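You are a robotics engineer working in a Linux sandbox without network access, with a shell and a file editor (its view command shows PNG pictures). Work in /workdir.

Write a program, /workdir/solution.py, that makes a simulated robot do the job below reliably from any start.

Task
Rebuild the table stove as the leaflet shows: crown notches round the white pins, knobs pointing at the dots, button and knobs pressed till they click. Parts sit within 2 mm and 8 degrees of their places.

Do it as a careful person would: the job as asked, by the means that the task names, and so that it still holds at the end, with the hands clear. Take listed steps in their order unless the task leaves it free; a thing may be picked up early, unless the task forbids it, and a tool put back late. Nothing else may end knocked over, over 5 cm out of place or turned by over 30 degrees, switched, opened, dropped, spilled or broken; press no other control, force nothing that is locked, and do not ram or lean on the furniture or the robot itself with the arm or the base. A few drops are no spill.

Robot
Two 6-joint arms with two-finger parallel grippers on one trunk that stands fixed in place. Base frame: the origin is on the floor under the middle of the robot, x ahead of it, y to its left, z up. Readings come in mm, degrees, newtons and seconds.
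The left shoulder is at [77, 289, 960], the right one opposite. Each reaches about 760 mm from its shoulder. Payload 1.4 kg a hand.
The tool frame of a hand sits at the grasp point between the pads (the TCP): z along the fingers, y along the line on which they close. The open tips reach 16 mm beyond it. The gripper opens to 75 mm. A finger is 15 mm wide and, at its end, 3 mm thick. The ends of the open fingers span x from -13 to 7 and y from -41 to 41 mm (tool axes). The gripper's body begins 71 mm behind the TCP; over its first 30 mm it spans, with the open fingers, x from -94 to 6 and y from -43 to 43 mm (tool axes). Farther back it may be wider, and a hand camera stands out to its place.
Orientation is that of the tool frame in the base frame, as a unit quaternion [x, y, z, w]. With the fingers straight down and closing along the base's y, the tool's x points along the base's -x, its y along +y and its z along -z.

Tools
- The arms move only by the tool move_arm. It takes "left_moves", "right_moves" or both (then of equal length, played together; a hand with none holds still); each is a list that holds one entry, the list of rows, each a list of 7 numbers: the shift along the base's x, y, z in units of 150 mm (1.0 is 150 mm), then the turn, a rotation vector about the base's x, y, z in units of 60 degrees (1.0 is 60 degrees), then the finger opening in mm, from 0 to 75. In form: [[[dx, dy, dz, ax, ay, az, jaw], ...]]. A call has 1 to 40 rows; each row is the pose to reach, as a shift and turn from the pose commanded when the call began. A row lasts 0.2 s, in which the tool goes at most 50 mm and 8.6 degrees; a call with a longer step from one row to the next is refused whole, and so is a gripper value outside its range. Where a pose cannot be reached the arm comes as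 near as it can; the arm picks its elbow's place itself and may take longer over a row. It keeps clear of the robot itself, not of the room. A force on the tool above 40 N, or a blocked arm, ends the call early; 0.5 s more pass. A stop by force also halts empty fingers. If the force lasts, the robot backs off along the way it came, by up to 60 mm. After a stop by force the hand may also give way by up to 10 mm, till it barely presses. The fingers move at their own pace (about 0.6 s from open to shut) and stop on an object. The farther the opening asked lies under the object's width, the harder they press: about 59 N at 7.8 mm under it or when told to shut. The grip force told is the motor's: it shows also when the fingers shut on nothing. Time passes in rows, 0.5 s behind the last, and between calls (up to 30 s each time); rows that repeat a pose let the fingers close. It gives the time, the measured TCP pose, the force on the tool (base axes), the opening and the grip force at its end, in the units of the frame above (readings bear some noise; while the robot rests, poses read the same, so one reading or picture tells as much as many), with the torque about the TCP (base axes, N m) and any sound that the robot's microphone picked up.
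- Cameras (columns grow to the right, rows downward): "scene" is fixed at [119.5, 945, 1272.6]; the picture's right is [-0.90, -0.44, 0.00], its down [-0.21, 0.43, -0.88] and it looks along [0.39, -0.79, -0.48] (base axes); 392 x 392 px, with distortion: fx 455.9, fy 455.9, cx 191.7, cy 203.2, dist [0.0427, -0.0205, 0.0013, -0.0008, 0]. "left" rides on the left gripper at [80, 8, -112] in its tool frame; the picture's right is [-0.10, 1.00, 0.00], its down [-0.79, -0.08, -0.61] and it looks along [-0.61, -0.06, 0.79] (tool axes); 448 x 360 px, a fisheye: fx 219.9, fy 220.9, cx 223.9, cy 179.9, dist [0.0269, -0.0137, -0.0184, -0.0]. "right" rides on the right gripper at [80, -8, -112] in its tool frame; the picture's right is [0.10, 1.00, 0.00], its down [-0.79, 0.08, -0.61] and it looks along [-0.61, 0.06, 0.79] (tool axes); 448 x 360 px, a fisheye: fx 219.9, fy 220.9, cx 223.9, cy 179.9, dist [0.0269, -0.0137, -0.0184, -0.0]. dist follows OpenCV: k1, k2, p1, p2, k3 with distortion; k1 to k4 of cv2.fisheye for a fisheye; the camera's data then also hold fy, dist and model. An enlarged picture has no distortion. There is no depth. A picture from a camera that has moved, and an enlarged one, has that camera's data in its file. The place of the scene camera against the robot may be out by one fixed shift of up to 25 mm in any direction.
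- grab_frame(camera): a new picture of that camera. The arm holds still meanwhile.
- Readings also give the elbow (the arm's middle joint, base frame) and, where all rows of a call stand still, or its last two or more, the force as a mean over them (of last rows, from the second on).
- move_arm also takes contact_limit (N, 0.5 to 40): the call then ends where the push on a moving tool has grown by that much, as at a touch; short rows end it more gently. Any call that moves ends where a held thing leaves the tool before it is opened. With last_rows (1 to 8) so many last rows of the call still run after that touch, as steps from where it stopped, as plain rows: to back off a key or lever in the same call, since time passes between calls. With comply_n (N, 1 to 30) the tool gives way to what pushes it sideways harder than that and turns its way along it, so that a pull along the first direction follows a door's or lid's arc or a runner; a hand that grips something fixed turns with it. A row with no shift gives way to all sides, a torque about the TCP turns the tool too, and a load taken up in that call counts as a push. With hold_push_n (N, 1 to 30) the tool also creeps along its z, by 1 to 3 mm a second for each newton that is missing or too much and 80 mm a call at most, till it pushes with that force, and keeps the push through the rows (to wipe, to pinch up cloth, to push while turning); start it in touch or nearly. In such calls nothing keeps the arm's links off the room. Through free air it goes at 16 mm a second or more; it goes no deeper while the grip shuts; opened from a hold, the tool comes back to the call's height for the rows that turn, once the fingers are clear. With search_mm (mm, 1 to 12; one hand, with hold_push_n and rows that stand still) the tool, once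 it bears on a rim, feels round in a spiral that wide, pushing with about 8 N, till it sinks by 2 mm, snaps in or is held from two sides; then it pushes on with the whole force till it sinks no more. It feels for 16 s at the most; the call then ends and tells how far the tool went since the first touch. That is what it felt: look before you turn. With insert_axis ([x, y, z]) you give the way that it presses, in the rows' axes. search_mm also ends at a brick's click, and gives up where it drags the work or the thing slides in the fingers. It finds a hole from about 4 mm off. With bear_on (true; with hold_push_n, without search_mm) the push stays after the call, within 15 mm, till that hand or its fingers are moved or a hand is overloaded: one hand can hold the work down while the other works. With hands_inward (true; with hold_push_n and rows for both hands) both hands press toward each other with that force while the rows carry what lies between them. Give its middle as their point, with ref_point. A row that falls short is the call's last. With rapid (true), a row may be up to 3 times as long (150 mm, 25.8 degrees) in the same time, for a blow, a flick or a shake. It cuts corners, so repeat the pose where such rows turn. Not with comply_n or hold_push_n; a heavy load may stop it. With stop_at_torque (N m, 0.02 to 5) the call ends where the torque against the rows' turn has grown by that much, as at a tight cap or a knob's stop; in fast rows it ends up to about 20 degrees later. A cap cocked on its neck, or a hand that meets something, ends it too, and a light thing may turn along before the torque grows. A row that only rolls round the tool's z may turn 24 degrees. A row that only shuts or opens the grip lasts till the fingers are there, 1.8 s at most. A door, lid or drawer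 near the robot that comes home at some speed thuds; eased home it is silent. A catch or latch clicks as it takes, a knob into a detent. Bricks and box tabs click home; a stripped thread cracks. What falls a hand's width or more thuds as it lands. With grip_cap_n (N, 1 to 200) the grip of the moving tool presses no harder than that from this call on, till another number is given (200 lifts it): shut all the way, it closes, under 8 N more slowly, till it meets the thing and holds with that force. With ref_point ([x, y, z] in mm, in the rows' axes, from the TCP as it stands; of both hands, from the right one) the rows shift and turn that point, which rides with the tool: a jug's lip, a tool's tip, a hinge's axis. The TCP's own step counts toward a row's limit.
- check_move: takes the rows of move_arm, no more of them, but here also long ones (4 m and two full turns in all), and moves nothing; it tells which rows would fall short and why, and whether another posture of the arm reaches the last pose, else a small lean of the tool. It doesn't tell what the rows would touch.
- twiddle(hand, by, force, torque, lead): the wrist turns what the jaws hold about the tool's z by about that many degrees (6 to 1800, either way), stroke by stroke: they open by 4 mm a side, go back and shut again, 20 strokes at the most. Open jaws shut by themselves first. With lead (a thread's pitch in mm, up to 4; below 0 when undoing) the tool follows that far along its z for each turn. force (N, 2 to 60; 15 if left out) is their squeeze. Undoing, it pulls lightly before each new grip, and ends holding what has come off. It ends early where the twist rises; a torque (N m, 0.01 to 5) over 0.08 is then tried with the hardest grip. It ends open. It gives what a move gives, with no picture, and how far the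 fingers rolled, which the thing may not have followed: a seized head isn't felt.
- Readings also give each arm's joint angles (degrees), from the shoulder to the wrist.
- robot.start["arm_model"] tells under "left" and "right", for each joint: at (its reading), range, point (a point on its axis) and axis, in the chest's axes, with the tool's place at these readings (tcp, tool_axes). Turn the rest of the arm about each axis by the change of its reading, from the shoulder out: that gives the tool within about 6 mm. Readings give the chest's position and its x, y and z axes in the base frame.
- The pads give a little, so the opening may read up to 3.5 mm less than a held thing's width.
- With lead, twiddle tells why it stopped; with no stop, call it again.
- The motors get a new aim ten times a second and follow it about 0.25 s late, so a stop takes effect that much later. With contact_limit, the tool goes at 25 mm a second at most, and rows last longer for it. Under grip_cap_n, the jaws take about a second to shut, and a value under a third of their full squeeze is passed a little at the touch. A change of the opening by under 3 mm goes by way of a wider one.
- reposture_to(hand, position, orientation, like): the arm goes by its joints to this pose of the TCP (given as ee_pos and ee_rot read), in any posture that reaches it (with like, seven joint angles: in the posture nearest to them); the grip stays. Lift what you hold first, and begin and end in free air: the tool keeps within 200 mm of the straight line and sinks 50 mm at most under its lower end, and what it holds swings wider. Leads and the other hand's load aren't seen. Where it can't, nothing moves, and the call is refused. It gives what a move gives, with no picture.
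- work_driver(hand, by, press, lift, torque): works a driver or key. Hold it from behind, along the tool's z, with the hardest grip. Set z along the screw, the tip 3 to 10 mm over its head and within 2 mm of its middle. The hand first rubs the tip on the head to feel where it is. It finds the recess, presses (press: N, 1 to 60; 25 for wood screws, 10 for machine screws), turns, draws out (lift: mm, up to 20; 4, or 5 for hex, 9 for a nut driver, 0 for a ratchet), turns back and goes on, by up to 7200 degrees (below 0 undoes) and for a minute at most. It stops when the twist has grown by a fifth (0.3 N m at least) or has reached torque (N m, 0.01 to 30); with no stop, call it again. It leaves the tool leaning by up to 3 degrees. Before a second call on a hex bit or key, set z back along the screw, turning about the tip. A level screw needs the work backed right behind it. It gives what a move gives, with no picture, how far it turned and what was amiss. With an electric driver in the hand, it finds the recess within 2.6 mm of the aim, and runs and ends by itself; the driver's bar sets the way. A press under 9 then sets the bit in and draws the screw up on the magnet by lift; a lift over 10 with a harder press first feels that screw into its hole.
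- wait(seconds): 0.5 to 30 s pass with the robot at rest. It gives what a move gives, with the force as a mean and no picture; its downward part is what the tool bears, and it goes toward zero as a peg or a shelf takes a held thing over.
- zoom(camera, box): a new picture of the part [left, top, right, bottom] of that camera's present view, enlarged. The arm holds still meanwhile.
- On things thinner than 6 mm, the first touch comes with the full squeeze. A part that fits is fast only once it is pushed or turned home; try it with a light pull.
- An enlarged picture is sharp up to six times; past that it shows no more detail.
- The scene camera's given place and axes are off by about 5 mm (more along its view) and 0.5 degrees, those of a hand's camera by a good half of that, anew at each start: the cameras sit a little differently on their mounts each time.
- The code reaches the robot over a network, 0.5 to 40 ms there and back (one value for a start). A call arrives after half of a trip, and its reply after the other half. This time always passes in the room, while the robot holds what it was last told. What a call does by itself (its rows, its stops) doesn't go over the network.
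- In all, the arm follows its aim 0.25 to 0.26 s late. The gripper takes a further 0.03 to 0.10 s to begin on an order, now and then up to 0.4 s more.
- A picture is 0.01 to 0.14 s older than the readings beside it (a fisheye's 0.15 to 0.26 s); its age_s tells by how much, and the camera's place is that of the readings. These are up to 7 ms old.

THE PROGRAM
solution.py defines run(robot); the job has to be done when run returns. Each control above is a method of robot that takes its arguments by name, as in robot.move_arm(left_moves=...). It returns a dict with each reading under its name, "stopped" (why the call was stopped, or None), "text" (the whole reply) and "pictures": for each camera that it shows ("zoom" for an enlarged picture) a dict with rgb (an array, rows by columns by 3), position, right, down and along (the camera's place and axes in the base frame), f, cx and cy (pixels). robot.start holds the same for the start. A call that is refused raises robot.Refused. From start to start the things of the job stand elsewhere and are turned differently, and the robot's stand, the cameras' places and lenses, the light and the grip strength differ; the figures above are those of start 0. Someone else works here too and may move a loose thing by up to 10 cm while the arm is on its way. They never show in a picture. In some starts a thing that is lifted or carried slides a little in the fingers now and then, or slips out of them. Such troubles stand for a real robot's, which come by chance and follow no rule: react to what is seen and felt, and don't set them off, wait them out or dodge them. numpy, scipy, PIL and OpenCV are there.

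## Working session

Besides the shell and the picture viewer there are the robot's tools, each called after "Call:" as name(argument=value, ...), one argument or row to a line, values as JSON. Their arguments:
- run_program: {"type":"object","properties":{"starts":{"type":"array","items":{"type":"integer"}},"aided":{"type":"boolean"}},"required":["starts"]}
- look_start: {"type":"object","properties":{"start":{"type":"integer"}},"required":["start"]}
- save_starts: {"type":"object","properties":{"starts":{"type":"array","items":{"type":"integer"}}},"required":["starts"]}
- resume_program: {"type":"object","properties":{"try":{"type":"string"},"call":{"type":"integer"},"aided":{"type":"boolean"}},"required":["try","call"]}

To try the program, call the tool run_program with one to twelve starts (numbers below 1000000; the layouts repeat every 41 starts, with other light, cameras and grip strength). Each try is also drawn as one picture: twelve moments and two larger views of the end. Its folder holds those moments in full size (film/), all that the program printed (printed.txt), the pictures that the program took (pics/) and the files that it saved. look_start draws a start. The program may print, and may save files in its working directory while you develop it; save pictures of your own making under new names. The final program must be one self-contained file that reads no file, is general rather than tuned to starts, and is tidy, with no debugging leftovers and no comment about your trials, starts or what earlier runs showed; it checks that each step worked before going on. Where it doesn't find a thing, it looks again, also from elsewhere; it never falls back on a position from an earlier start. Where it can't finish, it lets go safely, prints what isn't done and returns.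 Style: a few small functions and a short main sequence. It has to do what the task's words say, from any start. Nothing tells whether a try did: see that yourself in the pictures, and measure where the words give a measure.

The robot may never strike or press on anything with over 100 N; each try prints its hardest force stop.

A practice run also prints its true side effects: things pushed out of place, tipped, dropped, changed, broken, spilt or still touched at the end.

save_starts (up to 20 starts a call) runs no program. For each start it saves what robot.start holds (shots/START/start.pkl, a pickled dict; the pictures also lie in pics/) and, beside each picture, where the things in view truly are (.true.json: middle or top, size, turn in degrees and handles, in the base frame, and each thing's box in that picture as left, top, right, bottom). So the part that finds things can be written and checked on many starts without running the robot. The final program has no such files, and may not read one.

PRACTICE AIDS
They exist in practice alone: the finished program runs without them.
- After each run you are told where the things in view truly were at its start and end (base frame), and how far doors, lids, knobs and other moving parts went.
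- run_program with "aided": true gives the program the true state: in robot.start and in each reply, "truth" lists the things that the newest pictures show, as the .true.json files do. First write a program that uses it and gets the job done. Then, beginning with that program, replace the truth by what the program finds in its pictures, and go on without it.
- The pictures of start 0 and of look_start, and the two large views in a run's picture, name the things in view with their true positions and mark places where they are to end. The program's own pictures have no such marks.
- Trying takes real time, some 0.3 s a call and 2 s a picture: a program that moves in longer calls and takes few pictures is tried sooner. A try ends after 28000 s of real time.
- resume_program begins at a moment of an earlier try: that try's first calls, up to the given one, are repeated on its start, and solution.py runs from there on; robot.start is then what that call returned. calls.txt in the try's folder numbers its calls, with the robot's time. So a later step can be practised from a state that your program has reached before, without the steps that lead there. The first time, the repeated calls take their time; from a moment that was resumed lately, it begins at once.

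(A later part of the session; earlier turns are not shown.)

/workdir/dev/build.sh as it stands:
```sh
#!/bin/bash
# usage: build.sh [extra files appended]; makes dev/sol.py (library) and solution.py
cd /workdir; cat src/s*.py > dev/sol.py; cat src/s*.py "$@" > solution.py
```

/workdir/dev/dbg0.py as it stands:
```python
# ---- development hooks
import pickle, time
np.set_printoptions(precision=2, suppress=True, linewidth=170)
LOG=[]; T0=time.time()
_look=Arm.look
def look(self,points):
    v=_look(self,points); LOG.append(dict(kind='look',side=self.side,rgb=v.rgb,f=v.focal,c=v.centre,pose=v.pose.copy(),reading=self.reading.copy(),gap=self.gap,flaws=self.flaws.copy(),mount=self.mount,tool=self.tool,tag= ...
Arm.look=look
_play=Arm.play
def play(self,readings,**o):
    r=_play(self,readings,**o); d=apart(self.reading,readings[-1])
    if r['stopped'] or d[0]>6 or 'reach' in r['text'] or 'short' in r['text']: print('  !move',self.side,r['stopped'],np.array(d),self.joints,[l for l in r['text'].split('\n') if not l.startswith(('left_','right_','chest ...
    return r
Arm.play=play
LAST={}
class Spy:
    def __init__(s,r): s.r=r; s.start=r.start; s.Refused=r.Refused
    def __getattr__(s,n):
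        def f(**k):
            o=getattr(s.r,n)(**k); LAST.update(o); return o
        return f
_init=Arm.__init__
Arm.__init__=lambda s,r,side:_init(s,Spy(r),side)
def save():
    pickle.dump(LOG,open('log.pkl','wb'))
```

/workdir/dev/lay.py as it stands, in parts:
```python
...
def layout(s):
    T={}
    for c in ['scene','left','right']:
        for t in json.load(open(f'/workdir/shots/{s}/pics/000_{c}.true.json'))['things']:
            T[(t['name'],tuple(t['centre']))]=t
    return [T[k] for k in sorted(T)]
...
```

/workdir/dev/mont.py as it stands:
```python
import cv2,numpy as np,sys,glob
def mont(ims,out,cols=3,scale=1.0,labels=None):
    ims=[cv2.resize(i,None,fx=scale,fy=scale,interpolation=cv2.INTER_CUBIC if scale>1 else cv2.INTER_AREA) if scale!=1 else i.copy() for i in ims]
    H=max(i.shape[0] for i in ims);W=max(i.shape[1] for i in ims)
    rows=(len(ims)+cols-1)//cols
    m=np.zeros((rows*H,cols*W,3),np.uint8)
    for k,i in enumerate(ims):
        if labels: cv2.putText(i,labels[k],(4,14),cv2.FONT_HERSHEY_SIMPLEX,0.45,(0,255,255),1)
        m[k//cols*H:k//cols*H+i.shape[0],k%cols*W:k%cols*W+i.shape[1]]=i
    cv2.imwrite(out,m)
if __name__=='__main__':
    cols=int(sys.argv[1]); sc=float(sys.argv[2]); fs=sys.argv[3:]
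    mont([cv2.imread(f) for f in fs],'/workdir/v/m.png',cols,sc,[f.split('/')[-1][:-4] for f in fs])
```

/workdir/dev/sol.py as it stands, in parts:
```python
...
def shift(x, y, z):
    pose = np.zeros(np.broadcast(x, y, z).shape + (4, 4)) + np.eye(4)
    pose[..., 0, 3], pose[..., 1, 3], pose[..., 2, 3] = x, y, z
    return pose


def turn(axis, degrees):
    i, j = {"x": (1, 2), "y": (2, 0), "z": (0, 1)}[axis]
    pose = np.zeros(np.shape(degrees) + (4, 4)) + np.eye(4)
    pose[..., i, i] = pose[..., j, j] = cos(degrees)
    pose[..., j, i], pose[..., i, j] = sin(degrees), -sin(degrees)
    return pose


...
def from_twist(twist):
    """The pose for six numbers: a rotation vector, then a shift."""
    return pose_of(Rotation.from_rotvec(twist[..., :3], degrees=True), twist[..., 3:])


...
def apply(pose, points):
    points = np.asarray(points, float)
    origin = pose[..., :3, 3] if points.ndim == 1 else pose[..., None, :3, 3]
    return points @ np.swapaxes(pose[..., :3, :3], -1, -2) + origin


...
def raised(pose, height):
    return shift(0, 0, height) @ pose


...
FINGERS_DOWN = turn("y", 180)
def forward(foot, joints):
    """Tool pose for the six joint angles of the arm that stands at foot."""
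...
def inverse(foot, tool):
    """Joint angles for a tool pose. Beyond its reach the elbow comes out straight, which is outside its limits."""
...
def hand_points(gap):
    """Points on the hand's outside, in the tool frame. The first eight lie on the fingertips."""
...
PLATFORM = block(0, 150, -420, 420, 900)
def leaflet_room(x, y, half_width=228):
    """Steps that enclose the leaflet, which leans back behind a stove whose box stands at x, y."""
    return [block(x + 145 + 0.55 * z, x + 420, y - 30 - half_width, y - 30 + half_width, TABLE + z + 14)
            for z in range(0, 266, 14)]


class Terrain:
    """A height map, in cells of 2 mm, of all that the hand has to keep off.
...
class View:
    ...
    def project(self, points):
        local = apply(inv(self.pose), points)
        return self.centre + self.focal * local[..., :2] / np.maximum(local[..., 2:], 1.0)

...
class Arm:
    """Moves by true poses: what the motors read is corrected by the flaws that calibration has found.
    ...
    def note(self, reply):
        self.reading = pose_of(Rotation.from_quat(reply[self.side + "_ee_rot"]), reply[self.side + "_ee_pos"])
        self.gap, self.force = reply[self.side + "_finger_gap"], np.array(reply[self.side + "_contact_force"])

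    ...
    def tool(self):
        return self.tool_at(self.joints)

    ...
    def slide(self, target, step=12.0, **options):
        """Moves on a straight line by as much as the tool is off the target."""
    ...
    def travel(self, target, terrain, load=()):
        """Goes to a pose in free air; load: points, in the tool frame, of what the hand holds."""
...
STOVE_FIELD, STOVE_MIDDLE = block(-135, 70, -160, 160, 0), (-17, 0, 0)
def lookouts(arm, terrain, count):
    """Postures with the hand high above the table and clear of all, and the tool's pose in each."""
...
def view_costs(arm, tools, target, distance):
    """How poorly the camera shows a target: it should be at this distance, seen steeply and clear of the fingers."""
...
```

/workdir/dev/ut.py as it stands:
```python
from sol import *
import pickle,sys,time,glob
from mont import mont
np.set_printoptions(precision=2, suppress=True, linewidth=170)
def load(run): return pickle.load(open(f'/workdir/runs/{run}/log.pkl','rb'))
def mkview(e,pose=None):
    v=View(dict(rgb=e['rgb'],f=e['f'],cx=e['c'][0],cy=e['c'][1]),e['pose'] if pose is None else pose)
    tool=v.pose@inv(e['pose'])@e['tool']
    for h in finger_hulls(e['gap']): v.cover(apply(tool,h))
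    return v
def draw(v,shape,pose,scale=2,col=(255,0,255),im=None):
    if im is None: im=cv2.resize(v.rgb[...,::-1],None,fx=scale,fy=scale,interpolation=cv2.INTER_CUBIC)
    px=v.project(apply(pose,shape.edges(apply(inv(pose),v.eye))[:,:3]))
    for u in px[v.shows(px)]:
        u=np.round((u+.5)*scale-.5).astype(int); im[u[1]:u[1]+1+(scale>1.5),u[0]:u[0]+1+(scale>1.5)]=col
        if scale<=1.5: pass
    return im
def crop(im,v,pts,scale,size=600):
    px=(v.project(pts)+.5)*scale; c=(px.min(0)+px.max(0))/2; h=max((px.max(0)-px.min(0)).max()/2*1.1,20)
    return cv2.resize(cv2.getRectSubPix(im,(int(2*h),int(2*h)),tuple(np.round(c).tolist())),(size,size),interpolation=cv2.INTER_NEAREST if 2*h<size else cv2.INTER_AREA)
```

```bash
cd /workdir && grep -v '^stove' runs/012_start26/printed.txt | cut -c1-420 | head -12; grep '^stove' runs/012_start26/printed.txt | sed 's/np.float64//g' | cut -c1-120; grep -n -i 'stop\|block' runs/012_start26/calls.txt | head; sed -n 60,75p runs/012_start26/calls.txt | cut -c1-200; cd dev; python3 - <<'E'
from ut import *
q=np.array([-30.95,32.64,75.97,54.48,9.99,78.71]); T=forward(np.array([60,-300,960.]),q); print(T); print(apply(T,hand_points(75))[:, :].min(0),apply(T,hand_points(75)).max(0))
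E
```

```text
[505.73 131.57 802.  ] -0.0457532221112955 1 [array([ 0.11, -0.14, -1.16,  2.03,  0.5 ,  2.61, -0.  ,  0.15,  0.27, -0.52, -0.3 ,  0.26,  0.14,  1.98, -1.01, -3.76,  7.47, -1.08, -3.98]), array([-0.34,  0.24, -3.34, 10.53,  2.48, -1.69,  0.03,  0.69, -0.88,  1.4 ,  0.05, -0.05, -0.11,  0.82, -0.13, -1.49, 40.23, -4.37, -5.18])] 148.22714734077454 27.9583023
2145 656 0.8140243902439024 28.403678489
1655 656 0.6448170731707317 29.425413295
unseen 12.0 208.8878471851349 29.691043241
W [ 0.    0.   -0.05  3.62  1.97  0.  ]
  !move right stopped in row 12 (right hand): the arm was blocked; the commanded pose is now the measured one [3.5  0.08] [-3.39 61.15 51.49 16.5  -0.01 -1.12] ['stops so far: 1', 'stopped in row 12 (right hand): the arm was blocked; the commanded pose is now the measured one']
  !move right stopped in row 7 (right hand): the force on the tool passed its limit at 40 N (the readings are from after the stop); the commanded pose is now the measured one [20.11  2.24] [ -7.07  67.43  39.79  30.26  20.96 -28.36] ['stops so far: 2, the hardest at 40 N', 'stopped in row 7 (right hand): the force on the tool passed its limit at 40 N (the readings are from after the stop); the commanded pose is now t
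  !move right stopped in row 5 (right hand): the force on the tool passed its limit at 40 N (the readings are from after the stop); the commanded pose is now the measured one [7.58 0.19] [ -7.22  66.92  39.15  29.57  20.81 -28.86] ['stops so far: 3, the hardest at 40 N', 'stopped in row 5 (right hand): the force on the tool passed its limit at 40 N (the readings are from after the stop); the commanded pose is now the
  !move right stopped in row 2 (right hand): the force on the tool passed its limit at 40 N (the readings are from after the stop); the commanded pose is now the measured one [19.93  1.87] [ -7.15  67.72  39.49  30.16  20.81 -28.99] ['stops so far: 4, the hardest at 40 N', 'stopped in row 2 (right hand): the force on the tool passed its limit at 40 N (the readings are from after the stop); the commanded pose is now t
  !move right stopped in row 13 (right hand): the arm was blocked; the commanded pose is now the measured one [9.26 0.34] [  1.76  18.1  115.01  36.2   -2.64   3.01] ['stops so far: 5, the hardest at 40 N', 'stopped in row 13 (right hand): the arm was blocked; the commanded pose is now the measured one']
no pose small stove cap
no pose small stove cap
60 147.8 s zoom
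61 150.8 s move_arm
62 150.8 s zoom
63 154.4 s move_arm
64 159.7 s move_arm
65 159.7 s zoom
66 161.9 s move_arm
67 162.0 s zoom
68 164.8 s move_arm
69 164.8 s zoom
70 168.2 s move_arm
71 168.2 s zoom
72 171.2 s move_arm
73 174.2 s move_arm
74 176.4 s move_arm
75 176.4 s zoom
[[   0.29    0.9     0.33  501.91]
 [   0.95   -0.31    0.   -481.83]
 [   0.11    0.32   -0.94  938.05]
 [   0.      0.      0.      1.  ]]
[ 371.01 -586.84  910.47] [ 544.24 -376.97 1172.88]
```

View /workdir/runs/012_start1/film.png

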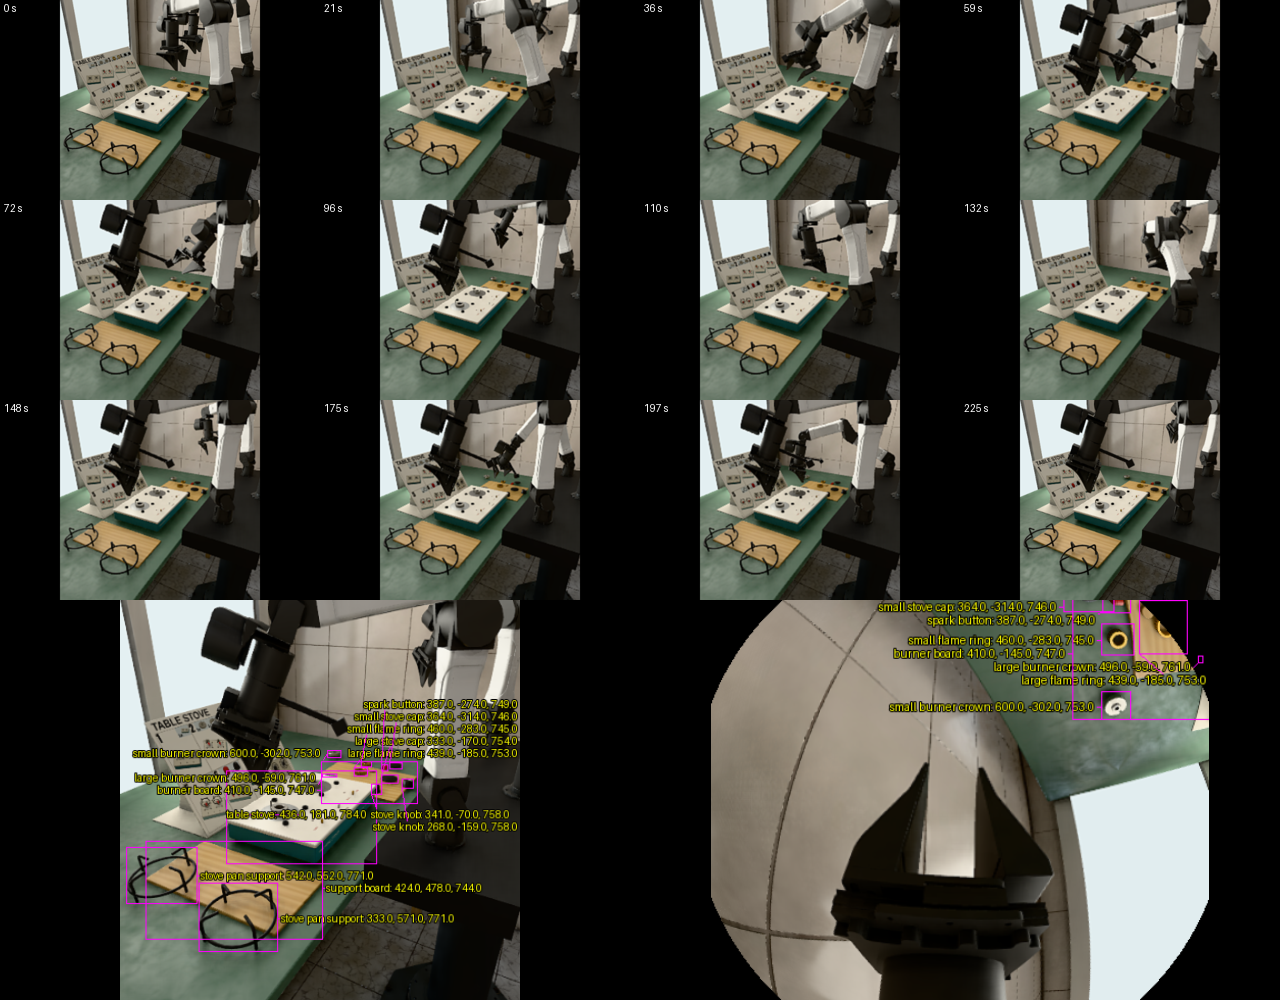

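```bash
cd /workdir/dev; python3 - <<'E'
from ut import *
L=load('012_start26')
es=[e for e in L if e['kind']=='look' and e['tag'] and e['tag'][0]=='close' and e['side']=='right']
ims=[]
for e in es[:12]:
    q=inverse(np.array([60,-300,960.]),e['reading'])
    print(e['tag'][1],e['tag'][2],e['tag'][5],'tool',e['tool'][:3,3],'read',e['reading'][:3,3],q)
    ims.append(e['rgb'][...,::-1])
mont(ims,'/workdir/v/m.png',4,.6)
E
python3 - <<'E'
from lay import *
o=[]
for s in range(31):
    L=layout(s); st=[t for t in L if t['name']=='table stove'][0]
    P=np.array([t['centre'] for t in L if 'board' not in t['name'] and 'leaflet' not in t['name']])
    o.append((s,int(st['centre'][1]),int(P[:,1].min()),int(P[:,1].max())))
print(o)
E
```

```text
spark button [ 339.34 -352.3   748.  ] 0.0 tool [ 341.93 -353.04  822.42] read [ 341.23 -360.96  823.9 ] [-11.    13.96 125.73  30.    -2.39   0.98]
spark button [ 339.34 -352.3   748.  ] 10.0 tool [ 338.5  -352.45  822.38] read [ 337.09 -358.62  831.76] [ -8.03   3.91 136.58  23.77   5.86 -56.11]
small burner crown [ 726.35 -338.61  753.  ] 40.0 tool [ 721.03 -340.11  823.11] read [ 717.91 -340.19  862.73] [-3.43 61.12 51.54 16.46  0.03 -1.14]
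small burner crown [ 726.35 -338.61  753.  ] 40.0 tool [ 708.48 -339.3   810.21] read [ 707.29 -341.74  843.25] [ -7.1   67.42  40.28  29.74  20.61 -28.86]
stove knob [ 375.38 -297.33  758.  ] 0.0 tool [ 378.66 -297.26  831.09] read [ 380.79 -295.96  833.38] [  1.72  18.86 116.49  34.16  -2.75   3.11]
stove knob [ 375.38 -297.33  758.  ] 30.0 tool [ 369.49 -299.79  829.66] read [ 367.02 -304.03  845.33] [ -6.5   -0.45 141.21  11.92  22.09 -51.15]
large flame ring [ 304.39 -294.27  750.  ] 0.0 tool [ 305.04 -294.    822.45] read [ 305.58 -292.48  823.18] [  2.69   5.96 135.72  28.14  -2.42   3.92]
large flame ring [ 304.39 -294.27  750.  ] 30.0 tool [ 297.45 -297.01  822.04] read [ 294.77 -302.85  836.99] [ -8.21 -16.86 156.67  13.33  22.36 -53.08]
stove knob [ 398.52 -122.35  758.  ] 0.0 tool [ 398.27 -120.87  829.23] read [397.25 -96.74 833.1 ] [31.86 32.76 95.5  41.07 -2.7   3.15]
stove knob [ 398.52 -122.35  758.  ] 40.0 tool [ 393.08 -128.72  829.33] read [ 387.91 -114.63  848.17] [ 20.99  11.38 131.45   4.09  30.71 -50.67]
large burner crown [ 538.53 -120.46  761.  ] 0.0 tool [ 571.4  -109.88  819.38] read [575.47 -92.44 834.06] [20.39 65.34 37.46 58.17 -2.84 31.88]
large burner crown [ 538.53 -120.46  761.  ] 40.0 tool [ 529.17 -127.29  832.74] read [ 525.65 -114.4   860.13] [ 17.42  29.82 104.05   4.66  21.43 -34.3 ]
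[(0, 148, -338, 513), (1, 181, -314, 571), (2, 239, -263, 598), (3, 86, -437, 474), (4, 80, -447, 462), (5, 242, -252, 601), (6, 139, -380, 514), (7, 177, -364, 575), (8, 135, -366, 544), (9, 128, -374, 486), (10, 177, -289, 551), (11, 230, -277, 558), (12, 132, -355, 494), (13, 165, -283, 543), (14, 187, -340, 574), (15, 128, -407, 520), (16, 122, -382, 489), (17, 130, -381, 512), (18, 185, -320, 568), (19, 185, -368, 488), (20, 144, -349, 497), (21, 78, -414, 450), (22, 230, -237, 579), (23, 178, -329, 564), (24, 193, -297, 533), (25, 125, -362, 506), (26, 130, -354, 525), (27, 181, -327, 546), (28, 280, -224, 650), (29, 226, -262, 582), (30, 237, -183, 618)]
```

View /workdir/v/m.png

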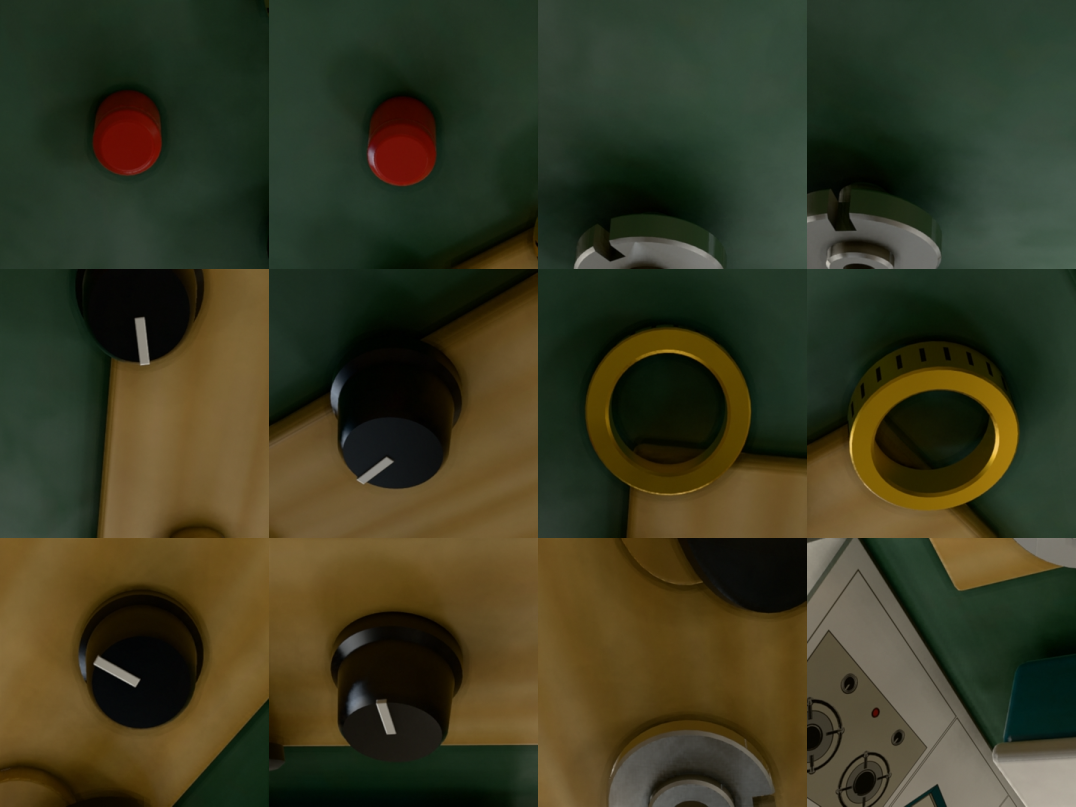

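```bash
cd /workdir; grep -v '^stove' runs/012_start26/printed.txt | cut -c1-330 | sed -n 6,30p; sed -n 70,112p runs/012_start26/calls.txt | tr '\n' ';'; ls runs/012_start26/film; ls runs/012_start26/pics | tail -32 | tr '\n' ' '; cat runs/012_start26/pics/$(ls runs/012_start26/pics | grep json | tail -12 | head -1) | head -c 900
```

```text
  !move right stopped in row 12 (right hand): the arm was blocked; the commanded pose is now the measured one [3.5  0.08] [-3.39 61.15 51.49 16.5  -0.01 -1.12] ['stops so far: 1', 'stopped in row 12 (right hand): the arm was blocked; the commanded pose is now the measured one']
  !move right stopped in row 7 (right hand): the force on the tool passed its limit at 40 N (the readings are from after the stop); the commanded pose is now the measured one [20.11  2.24] [ -7.07  67.43  39.79  30.26  20.96 -28.36] ['stops so far: 2, the hardest at 40 N', 'stopped in row 7 (right hand): the force on the tool pa
  !move right stopped in row 5 (right hand): the force on the tool passed its limit at 40 N (the readings are from after the stop); the commanded pose is now the measured one [7.58 0.19] [ -7.22  66.92  39.15  29.57  20.81 -28.86] ['stops so far: 3, the hardest at 40 N', 'stopped in row 5 (right hand): the force on the tool pass
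  !move right stopped in row 2 (right hand): the force on the tool passed its limit at 40 N (the readings are from after the stop); the commanded pose is now the measured one [19.93  1.87] [ -7.15  67.72  39.49  30.16  20.81 -28.99] ['stops so far: 4, the hardest at 40 N', 'stopped in row 2 (right hand): the force on the tool pa
  !move right stopped in row 13 (right hand): the arm was blocked; the commanded pose is now the measured one [9.26 0.34] [  1.76  18.1  115.01  36.2   -2.64   3.01] ['stops so far: 5, the hardest at 40 N', 'stopped in row 13 (right hand): the arm was blocked; the commanded pose is now the measured one']
no pose small stove cap
no pose small stove cap
  !move right None [27.35  6.52] [20.31 66.7  31.8  63.97 -2.11 31.37] ['stops so far: 5, the hardest at 40 N']
  !move right None [37.31  8.29] [20.29 67.59 32.63 60.49 -2.26 31.79] ['stops so far: 5, the hardest at 40 N']
  !move right stopped in row 3 (right hand): the force on the tool passed its limit at 40 N (the readings are from after the stop); the commanded pose is now the measured one [36.22  8.92] [20.43 65.2  37.64 57.24 -2.86 31.82] ['stops so far: 6, the hardest at 40 N', 'stopped in row 3 (right hand): the force on the tool passed i
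  !move right None [11.1   2.08] [30.39 47.   70.84 53.15 -3.55  1.64] ['stops so far: 6, the hardest at 40 N']
304.48809242248535 31.496553926
70 168.2 s move_arm;71 168.2 s zoom;72 171.2 s move_arm;73 174.2 s move_arm;74 176.4 s move_arm;75 176.4 s zoom;76 179.4 s move_arm;77 179.5 s zoom;78 183.1 s move_arm;79 183.1 s zoom;80 186.0 s move_arm;81 187.5 s move_arm;82 188.4 s move_arm;83 188.4 s zoom;84 192.1 s move_arm;85 193.3 s move_arm;86 193.3 s zoom;87 196.1 s move_arm;88 196.2 s zoom;89 199.2 s move_arm;90 199.2 s zoom;91 202.2 s move_arm;92 202.2 s zoom;93 204.7 s move_arm;94 204.7 s zoom;95 207.9 s move_arm;96 207.9 s zoom;97 211.8 s move_arm;98 213.0 s move_arm;99 214.0 s move_arm;100 214.1 s zoom;101 218.2 s move_arm;102 218.2 s zoom;103 221.0 s move_arm;104 222.4 s move_arm;105 222.4 s zoom;106 225.6 s move_arm;107 225.7 s zoom;108 228.5 s move_arm;109 228.5 s zoom;110 231.5 s move_arm;111 231.5 s zoom;112 234.7 s move_arm;00_0s.png
01_24s.png
02_40s.png
03_62s.png
04_84s.png
05_97s.png
06_116s.png
07_135s.png
08_165s.png
09_196s.png
10_221s.png
11_259s.png
118_zoom.json 118_zoom.png 121_zoom.json 121_zoom.png 125_zoom.json 125_zoom.png 127_zoom.json 127_zoom.png 131_zoom.json 131_zoom.png 133_zoom.json 133_zoom.png 135_zoom.json 135_zoom.png 137_zoom.json 137_zoom.png 142_zoom.json 142_zoom.png 144_zoom.json 144_zoom.png 146_zoom.json 146_zoom.png 149_zoom.json 149_zoom.png 152_zoom.json 152_zoom.png 154_zoom.json 154_zoom.png 157_zoom.json 157_zoom.png 159_zoom.json 159_zoom.png {"position": [376.7, -127.7, 935.5], "right": [-0.5485, 0.8338, -0.0633], "down": [0.5251, 0.4023, 0.75], "along": [0.6507, 0.378, -0.6585], "f": 1186.2, "cx": 215.0, "cy": 562.3, "age_s": 0.187}
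```

View /workdir/runs/012_start26/film.png

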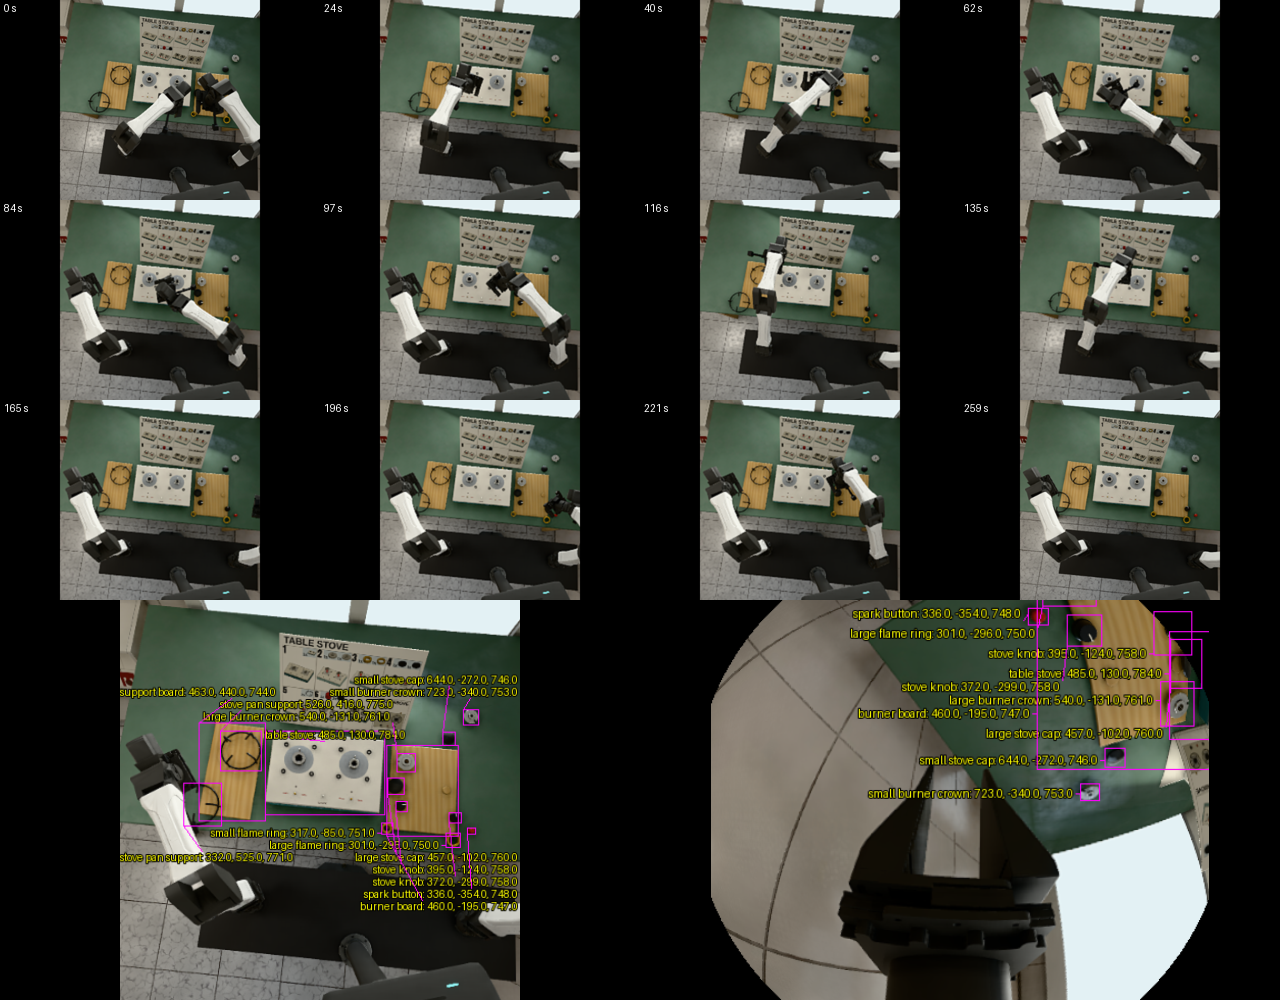

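```bash
cd /workdir/dev; python3 - <<'E' > /tmp/c.txt
from ut import *
L=load('012_start26'); cal=[e for e in L if e['kind']=='cal'][0]; e=[e for e in L if e['kind']=='look' and e['side']=='right'][0]
print('FL=np.array(%s)\nMOUNT=np.array(%s)\nST=np.array(%s)'%(cal['flaws'][1].tolist(),e['mount'].tolist(),cal['stove'].tolist()))
E
cat /tmp/c.txt > e9.py; cat >> e9.py <<'E'
def grasp(psi,beta,h,off=0):
    return turn('z',psi)@shift(off,0,h)@turn('y',-beta)@FINGERS_DOWN@shift(-3,0,-12)
def run(robot):
    r=robot.wait(seconds=0.5); r['pictures']=robot.grab_frame(camera='right')['pictures']; robot.start=r
    arm=Arm(robot,'right'); arm.flaws=FL; arm.mount=MOUNT
    def rep(tag):
        r=robot.wait(seconds=.5) if tag=='w' else LAST; arm.note(r)
        print(tag,r['clock'],np.array(r['right_joint angles']),arm.tool[:3,3],arm.force,r['right_wrist_torque'])
        arm.tag=tag; arm.look(np.array([[726+x,-338+y,753] for x in (-60,60) for y in (-60,60)]))
    try:
        T=shift(726,-338,753+62)@grasp(0,40,0)
        arm.travel(raised(T,80),Terrain([PLATFORM],790)); rep('a'); rep('w'); rep('w')
        for h in (50,25,0):
            arm.slide(raised(T,h),6); rep(h); rep('w')
        arm.slide(raised(T,80),12); rep('up')
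        arm.slide(T,40); rep('fast'); rep('w')
    finally: save()
E
./build.sh dev/dbg0.py dev/e9.py
```

```text
(no output)
```

Call:
resume_program(
  try="012_start26",
  call=77,
)

```text
start 26: the program ran to its end; ended at 202 s after 28 calls; force stops 1, the hardest at 40 N; side effects: none; picture: runs/013_start26/film.png
truly, at the start (base frame, mm): table stove middle [485.0, 130.0, 784.0], turned -90.0 degrees; large burner crown middle [535.0, -122.0, 761.0], turned 0.0 degrees; large flame ring middle [301.0, -296.0, 750.0], turned -164.0 degrees; large stove cap middle [457.0, -103.0, 760.0], turned -167.0 degrees; stove pan support middle [526.0, 416.0, 775.0], turned 104.0 degrees; small burner crown middle [723.0, -340.0, 753.0], turned 130.0 degrees; small flame ring middle [317.0, -85.0, 751.0], turned -17.0 degrees; small stove cap middle [643.0, -280.0, 746.0], turned 91.0 degrees; stove pan support middle [332.0, 525.0, 771.0], turned 45.0 degrees; stove knob middle [395.0, -124.0, 758.0], turned -175.0 degrees; stove knob middle [372.0, -299.0, 758.0], turned -77.0 degrees; spark button middle [336.0, -354.0, 748.0], turned -61.0 degrees; burner board middle [460.0, -195.0, 747.0], turned -90.0 degrees
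truly, at the end (base frame, mm): table stove middle [485.0, 130.0, 784.0], turned -90.0 degrees; large burner crown middle [535.0, -122.0, 761.0], turned 0.0 degrees; large flame ring middle [301.0, -296.0, 750.0], turned -164.0 degrees; large stove cap middle [457.0, -103.0, 760.0], turned -167.0 degrees; stove pan support middle [526.0, 416.0, 775.0], turned 104.0 degrees; small burner crown middle [723.0, -340.0, 753.0], turned 130.0 degrees; small flame ring middle [317.0, -85.0, 751.0], turned -17.0 degrees; small stove cap middle [643.0, -280.0, 746.0], turned 91.0 degrees; stove pan support middle [332.0, 525.0, 771.0], turned 45.0 degrees; stove knob middle [395.0, -124.0, 758.0], turned -175.0 degrees; stove knob middle [372.0, -299.0, 758.0], turned -77.0 degrees; spark button middle [336.0, -354.0, 748.0], turned -61.0 degrees; burner board middle [460.0, -195.0, 747.0], turned -90.0 degrees; support board middle [463.0, 440.0, 744.0], turned -92.0 degrees; stove leaflet middle [736.0, 87.0, 873.0], turned -92.0 degrees
 !move right stopped in row 13 (right hand): the arm was blocked; the commanded pose is now the measured one [16.22  2.66] [-3.3  59.64 33.61 33.34  0.34 -1.21] ['stops so far: 1', 'stopped in row 13 (right hand): the arm was blocked; the commanded pose is now the measured one']
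  !move right stopped in row 3 (right hand): the arm was blocked; the commanded pose is now the measured one [15.21  2.11] [-3.19 60.89 35.01 35.41 -0.02 -0.94] ['stops so far: 2', 'stopped in row 3 (right hand): the arm was blocked; the commanded pose is now the measured one']
  !move right stopped in row 2 (right hand): the force on the tool passed its limit at 40 N (the readings are from after the stop); the commanded pose is now the measured one [64.3  9.3] [-3.2  61.44 40.02 37.05 -0.09 -0.78] ['stops so far: 3, the hardest at 40 N', 'stopped in row 2 (right hand): the force on the tool passed its limit at 40 N (the readings are from after the stop); the commanded pose is now the measured one']
a 186.8 [-3.2 61.5  0.  39.9 37.1 90.  -0.9] [ 689.28 -335.71  854.16] [-1.8 -0.6 -2.6] [-0.03, 0.04, 0.02]
w 187.9 [-3.2 61.   0.  40.6 36.  90.1 -0.9] [ 691.85 -336.15  857.1 ] [ 4.5 -0.7  0. ] [0.01, -0.01, 0.02]
w 189.0 [-3.2 61.   0.  40.6 36.  90.  -0.9] [ 691.85 -336.15  857.1 ] [ 4.4 -0.2  0.9] [-0.01, -0.02, 0.0]
50 190.8 [-3.1 59.3  0.  42.7 27.1 90.3 -0.9] [ 720.73 -336.9   876.43] [ 5.1 -1.8 -0.3] [0.02, 0.02, -0.01]
w 191.9 [-3.1 59.3  0.  42.7 27.1 90.3 -0.9] [ 720.62 -336.9   876.13] [ 4.6 -1.   0.2] [-0.01, 0.02, 0.01]
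25 193.5 [-3.2 60.1  0.  47.  22.  90.3 -1. ] [ 721.72 -338.48  850.84] [ 4.5 -0.2 -0.1] [0.03, 0.05, 0.0]
w 194.6 [-3.2 60.1  0.  47.  22.  90.2 -1. ] [ 721.61 -338.48  850.64] [ 3.5 -0.7  0.1] [0.01, -0.02, -0.04]
  !move right None [8.71 1.28] [-3.13 60.77 50.96 17.17 -0.31 -0.99] ['stops so far: 3, the hardest at 40 N']
0 196.2 [-3.2 60.8  0.  50.9 17.2 90.3 -1. ] [ 721.88 -337.83  828.94] [1.5 0.3 0.5] [-0.04, 0.03, 0.02]
w 197.3 [-3.2 60.8  0.  50.9 17.2 90.3 -1. ] [ 721.78 -337.83  828.85] [ 0.1 -0.6  0.2] [0.04, 0.0, 0.04]
  !move right None [15.58  2.87] [-3.25 58.47 37.13 32.02  0.17 -1.25] ['stops so far: 3, the hardest at 40 N']
up 199.3 [-3.2 58.5  0.  37.2 32.  89.8 -1.2] [ 722.75 -337.99  911.7 ] [-5.3 -0.2 -0.2] [0.01, -0.02, 0.03]
fast 200.7 [-3.  61.6  0.  51.1 19.  90.2 -1. ] [ 712.52 -335.59  815.67] [ 5.8 -1.1  0.1] [0.04, 0.1, 0.02]
w 201.8 [-3.  61.2  0.  51.2 18.4 90.2 -1. ] [ 714.79 -335.62  820.02] [5.  0.5 0. ] [0.02, 0.01, 0.0]
```

```bash
cd /workdir/dev; python3 - <<'E'
from ut import *
L=load('013_start26'); ims=[]
for e in L:
    v=mkview(e); im=v.rgb[...,::-1].copy()
    for p in ((726.3,-338.6,760),(646.4,-278.5,750)):
        u=v.project(np.array([p]))[0]; cv2.drawMarker(im,tuple(int(x) for x in u),(255,0,255),0,20,2)
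    ims.append(im)
mont(ims,'/workdir/v/m.png',4,.6,[str(e['tag']) for e in L])
E
```

```text
(no output)
```

View /workdir/v/m.png

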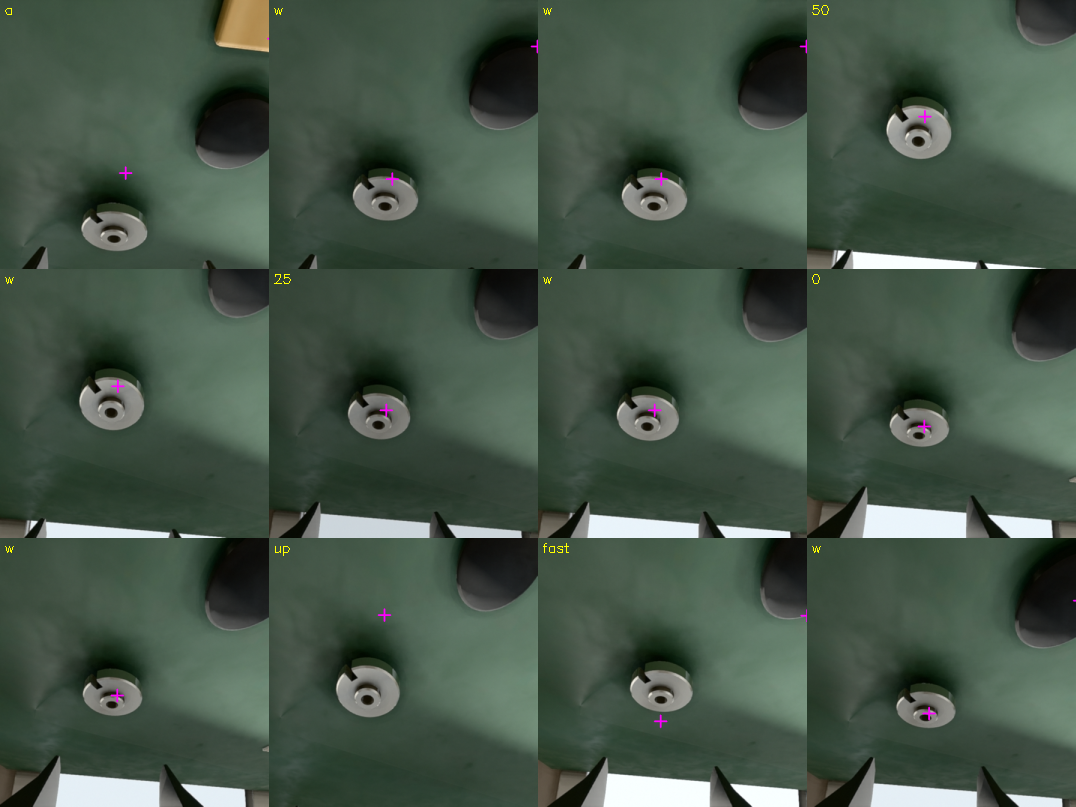

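```bash
cd /workdir/dev; cat > t8.py <<'E'
from ut import *
TR={'011_start26':(485,130,0),'012_start26':(485,130,0),'011_start19':(554,185,-88),'012_start1':(436,181,1),'012_start27':(429,181,2),'012_start14':(443,187,-2)}
def data(runs,s):
    out=[]
    for run in runs:
        L=load(run); x0,y0,h0=TR[run]; S=shift(x0,y0,802)@turn('z',h0)@shift(17,0,0)
        cal=[e for e in L if e['kind']=='cal'][0]
        for e in L:
            if e['kind']=='look' and 'stove' in e and e['side']==s:
                out.append((e['reading'],S@inv(e['stove'][0])@inv(e['mount']@from_twist(cal['flaws'][s=='right'][10:16]))))
    return map(np.array,zip(*out))
if __name__=='__main__':
  for runs,s in ((['011_start26','012_start26'],'right'),(['012_start1'],'left'),(['012_start27'],'left')):
    R,T=data(runs,s); foot=np.array([60,300 if s=='left' else -300,960.])
    q=inverse(foot,R); qt=inverse(foot,T); o=np.argsort(q[:,2])
    np.set_printoptions(precision=1)
    print(np.c_[q,qt-q,(T-R)[:,:3,3],Rotation.from_matrix(T[:,:3,:3]@R[:,:3,:3].transpose(0,2,1)).as_rotvec(degrees=True)][o])
E
python3 t8.py
```

```text
[[ 65.3  57.   44.3  49.6 -36.9 -62.2  -3.4   3.3  -2.6   7.3   2.7  -5.9  18.3 -29.9 -27.3 -10.1   5.5   2.1]
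 [ 40.8  43.1  51.9  57.4  -2.   46.1  -3.5   9.3 -14.4  15.5   3.2  -4.9   0.9 -31.9 -20.8  -5.8   8.8   2.3]
 [ 32.3  38.   63.   52.9  27.2 -92.8  -3.1  10.  -15.8  18.1   2.5  -4.6   0.5 -25.  -21.6  -4.3   9.2   1.5]
 [ 21.1  42.1  68.2  33.7  38.5  95.6  -2.3   9.4 -15.1  18.    2.4  -4.5   5.1 -17.  -21.6  -2.8   8.9   1.9]
 [ 65.6   9.7 103.7  31.  -21.2 -85.1  -5.5   2.8  -0.8   7.3   4.6  -6.5  17.5 -31.6 -32.6  -9.7   5.9   2.1]
 [ 42.5  14.8 106.2  11.9   0.1  91.7  -4.6   5.3  -5.   10.2   4.7  -5.3   8.4 -27.4 -37.2  -6.6   7.8   2.5]
 [ 37.6  14.3 112.5  -1.1  17.5 -51.3  -4.4   6.   -6.8  12.7   4.9  -4.6   8.8 -24.5 -35.8  -5.9   8.4   2.2]]Traceback (most recent call last):
  File "/workdir/dev/t8.py", line 14, in <module>
    R,T=data(runs,s); foot=np.array([60,300 if s=='left' else -300,960.])
    ^^^
ValueError: not enough values to unpack (expected 2, got 0)
```

```bash
cd /workdir/dev; python3 - <<'E'
s=open('dbg0.py').read()
s+='''_fs=find_stove
def find_stove(view,sides=(1,-1)):
    r=_fs(view,sides)
    if r: LOG[view.n]['stove']=(inv(view.pose)@r[0].pose,r[0].certainty,r[1])
    else: print('no stove in',view.n)
    return r
'''
open('dbg0.py','w').write(s)
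E
cat /tmp/c.txt > e9.py; cat >> e9.py <<'E'
def run(robot):
    r=robot.wait(seconds=0.5); r['pictures']=robot.grab_frame(camera='right')['pictures']; robot.start=r
    arm=Arm(robot,'right'); arm.flaws=FL; arm.mount=MOUNT
    terrain=Terrain([PLATFORM]+leaflet_room(485,130),840)
    joints,tools=lookouts(arm,terrain,300000); field=apply(ST,STOVE_FIELD)
    c=view_costs(arm,tools,field.mean(0),280); pitch=joints[:,1:4].sum(1)-90
    try:
        for sw,el,pi in [(25,e,p) for p in (50,75) for e in (130,100,75,60,52,45,38)]+[(55,e,p) for p in (50,85) for e in (110,60,38)]:
            k=(c/6+((joints[:,0]-sw)/5)**2+((joints[:,2]-el)/2)**2+((pitch-pi)/8)**2).argmin()
            arm.travel(tools[k],terrain); r=robot.wait(seconds=1.5); arm.note(r)
            v=arm.look(field.mean(0)+1.25*(field-field.mean(0))); f=find_stove(v,(1,))
            LOG[-1]['joints']=r['right_joint angles']; LOG[-1]['elbow']=r['right_elbow']
            print(joints[k],np.array(r['right_joint angles']),f and f[0].pose[:3,3]-ST[:3,3])
    finally: save()
E
./build.sh dev/dbg0.py dev/e9.py
```

```text
(no output)
```

Call:
resume_program(
  try="012_start26",
  call=77,
)

```text
start 26: the program ran to its end; ended at 294 s after 66 calls; force stops 0; side effects: none; picture: runs/014_start26/film.png
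truly, at the start (base frame, mm): table stove middle [485.0, 130.0, 784.0], turned -90.0 degrees; large burner crown middle [535.0, -122.0, 761.0], turned 0.0 degrees; large flame ring middle [301.0, -296.0, 750.0], turned -164.0 degrees; large stove cap middle [457.0, -103.0, 760.0], turned -167.0 degrees; stove pan support middle [526.0, 416.0, 775.0], turned 104.0 degrees; small burner crown middle [723.0, -340.0, 753.0], turned 130.0 degrees; small flame ring middle [317.0, -85.0, 751.0], turned -17.0 degrees; small stove cap middle [643.0, -280.0, 746.0], turned 91.0 degrees; stove pan support middle [332.0, 525.0, 771.0], turned 45.0 degrees; stove knob middle [395.0, -124.0, 758.0], turned -175.0 degrees; stove knob middle [372.0, -299.0, 758.0], turned -77.0 degrees; spark button middle [336.0, -354.0, 748.0], turned -61.0 degrees; burner board middle [460.0, -195.0, 747.0], turned -90.0 degrees
truly, at the end (base frame, mm): table stove middle [485.0, 130.0, 784.0], turned -90.0 degrees; large burner crown middle [535.0, -122.0, 761.0], turned 0.0 degrees; large flame ring middle [301.0, -296.0, 750.0], turned -164.0 degrees; large stove cap middle [457.0, -103.0, 760.0], turned -167.0 degrees; stove pan support middle [526.0, 416.0, 775.0], turned 104.0 degrees; small burner crown middle [723.0, -340.0, 753.0], turned 130.0 degrees; small flame ring middle [317.0, -85.0, 751.0], turned -17.0 degrees; small stove cap middle [643.0, -280.0, 746.0], turned 91.0 degrees; stove pan support middle [332.0, 525.0, 771.0], turned 45.0 degrees; stove knob middle [395.0, -124.0, 758.0], turned -175.0 degrees; stove knob middle [372.0, -299.0, 758.0], turned -77.0 degrees; spark button middle [336.0, -354.0, 748.0], turned -61.0 degrees; support board middle [463.0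, 440.0, 744.0], turned -92.0 degrees; stove leaflet middle [736.0, 87.0, 873.0], turned -92.0 degrees; burner board middle [460.0, -195.0, 747.0], turned -90.0 degrees
[ 25.9   -5.8  131.17  10.51  26.38  76.77] [ 25.8  -5.8   0.  131.9   8.8  63.1  76.9] [-3.    0.82  0.3 ]
[ 23.44   6.79 101.15  29.31  28.38  92.26] [ 23.6   6.6   0.  101.8  28.4  61.9  92.4] [-1.55 -0.86 -1.29]
[26.7  23.29 74.17 43.33 32.44 48.25] [26.7 23.3  0.  74.6 42.3 57.6 48.5] [-2.44  1.19 -2.2 ]
[26.15 36.31 60.89 37.84 30.36 97.2 ] [26.3 36.2  0.  61.4 36.9 59.6 97.1] [ 0.43  2.02 -1.53]
[ 28.85  40.16  51.97  49.26  17.91 -33.11] [ 28.8  40.7   0.   51.   49.9  71.7 -33. ] [ 2.61  2.09 -0.07]
[23.44 53.32 44.01 48.89 30.45 94.25] [23.5 53.1  0.  44.6 48.  59.7 94.3] [10.03  3.5   1.66]
[27.81 52.82 37.67 61.81 29.74 54.24] [27.8 52.8  0.  38.6 61.1 60.  54.3] [10.77  7.23  5.04]
[ 24.6  -14.88 130.27  37.73  24.33  65.86] [ 24.8 -14.8   0.  130.   37.6  65.4  66.1] [ -9.84  -4.45 -10.93]
[26.98 21.27 99.72 44.14 32.8  74.48] [ 26.9  21.2   0.  100.3  42.9  57.1  74.6] [-3.75  1.25 -0.83]
[25.94 30.72 74.08 54.42 22.4  84.85] [25.9 30.6  0.  74.3 53.6 67.1 84.6] [-1.7  -1.34 -0.44]
[24.17 39.44 59.2  69.01 33.17 49.01] [24.3 39.   0.  59.9 68.1 56.9 49.4] [-1.23 -0.63  0.94]
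[25.41 43.65 50.74 68.68 16.03 28.73] [25.3 43.6  0.  51.1 68.4 73.6 28.8] [0.01 2.21 1.49]
[27.09 48.94 45.87 67.29 34.63 63.52] [27.1 48.3  0.  47.5 65.8 55.3 63.8] [3.17 3.59 2.63]
  !move right None [22.95  6.26] [25.35 53.39 37.73 64.43 27.27 28.96] []
  !move right None [24.21  6.05] [25.23 54.48 36.42 64.99 26.67 28.62] []
  !move right None [10.35  2.66] [25.06 52.94 39.89 66.44 26.86 28.63] []
[25.22 53.85 36.86 71.18 26.79 28.71] [25.  53.   0.  39.8 66.5 63.2 28.7] [3.97 5.05 6.95]
  !move right None [55.87 15.06] [ 50.4   17.24  82.02  57.15  -6.81 -21.27] []
  !move right None [55.42 14.98] [ 73.06 -13.53 121.91  30.94 -30.5  -73.19] []
[ 59.25  -5.73 110.2   36.05  -9.26 -89.97] [ 59.1  -6.    0.  110.8  35.3  99.3 -90.7] [ 2.87 -2.41 -0.26]
[53.09 35.29 60.22 42.71  2.39 33.7 ] [53.2 35.2  0.  60.3 42.7 87.8 33.2] [ 0.14 -0.52 -0.96]
[ 54.73  40.27  38.94  65.89  -7.08 -18.82] [ 54.7  39.4   0.   40.8  64.7  96.9 -19.2] [1.55 1.46 2.63]
[ 61.26   7.96 111.28  53.21 -28.8  -98.97] [ 60.9   7.9   0.  111.7  52.8 118.7 -99.6] [-0.74 -1.09  1.3 ]
[ 57.64  36.3   61.95  70.23  -5.19 -82.45] [ 57.6  35.7   0.   63.2  69.3  95.3 -83.2] [ 0.41 -3.01 -1.48]
[ 62.56  52.8   38.39  70.88  -9.26 -85.49] [ 62.4  52.2   0.   39.7  69.8  99.1 -86. ] [-0.64  0.89  0.7 ]
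```

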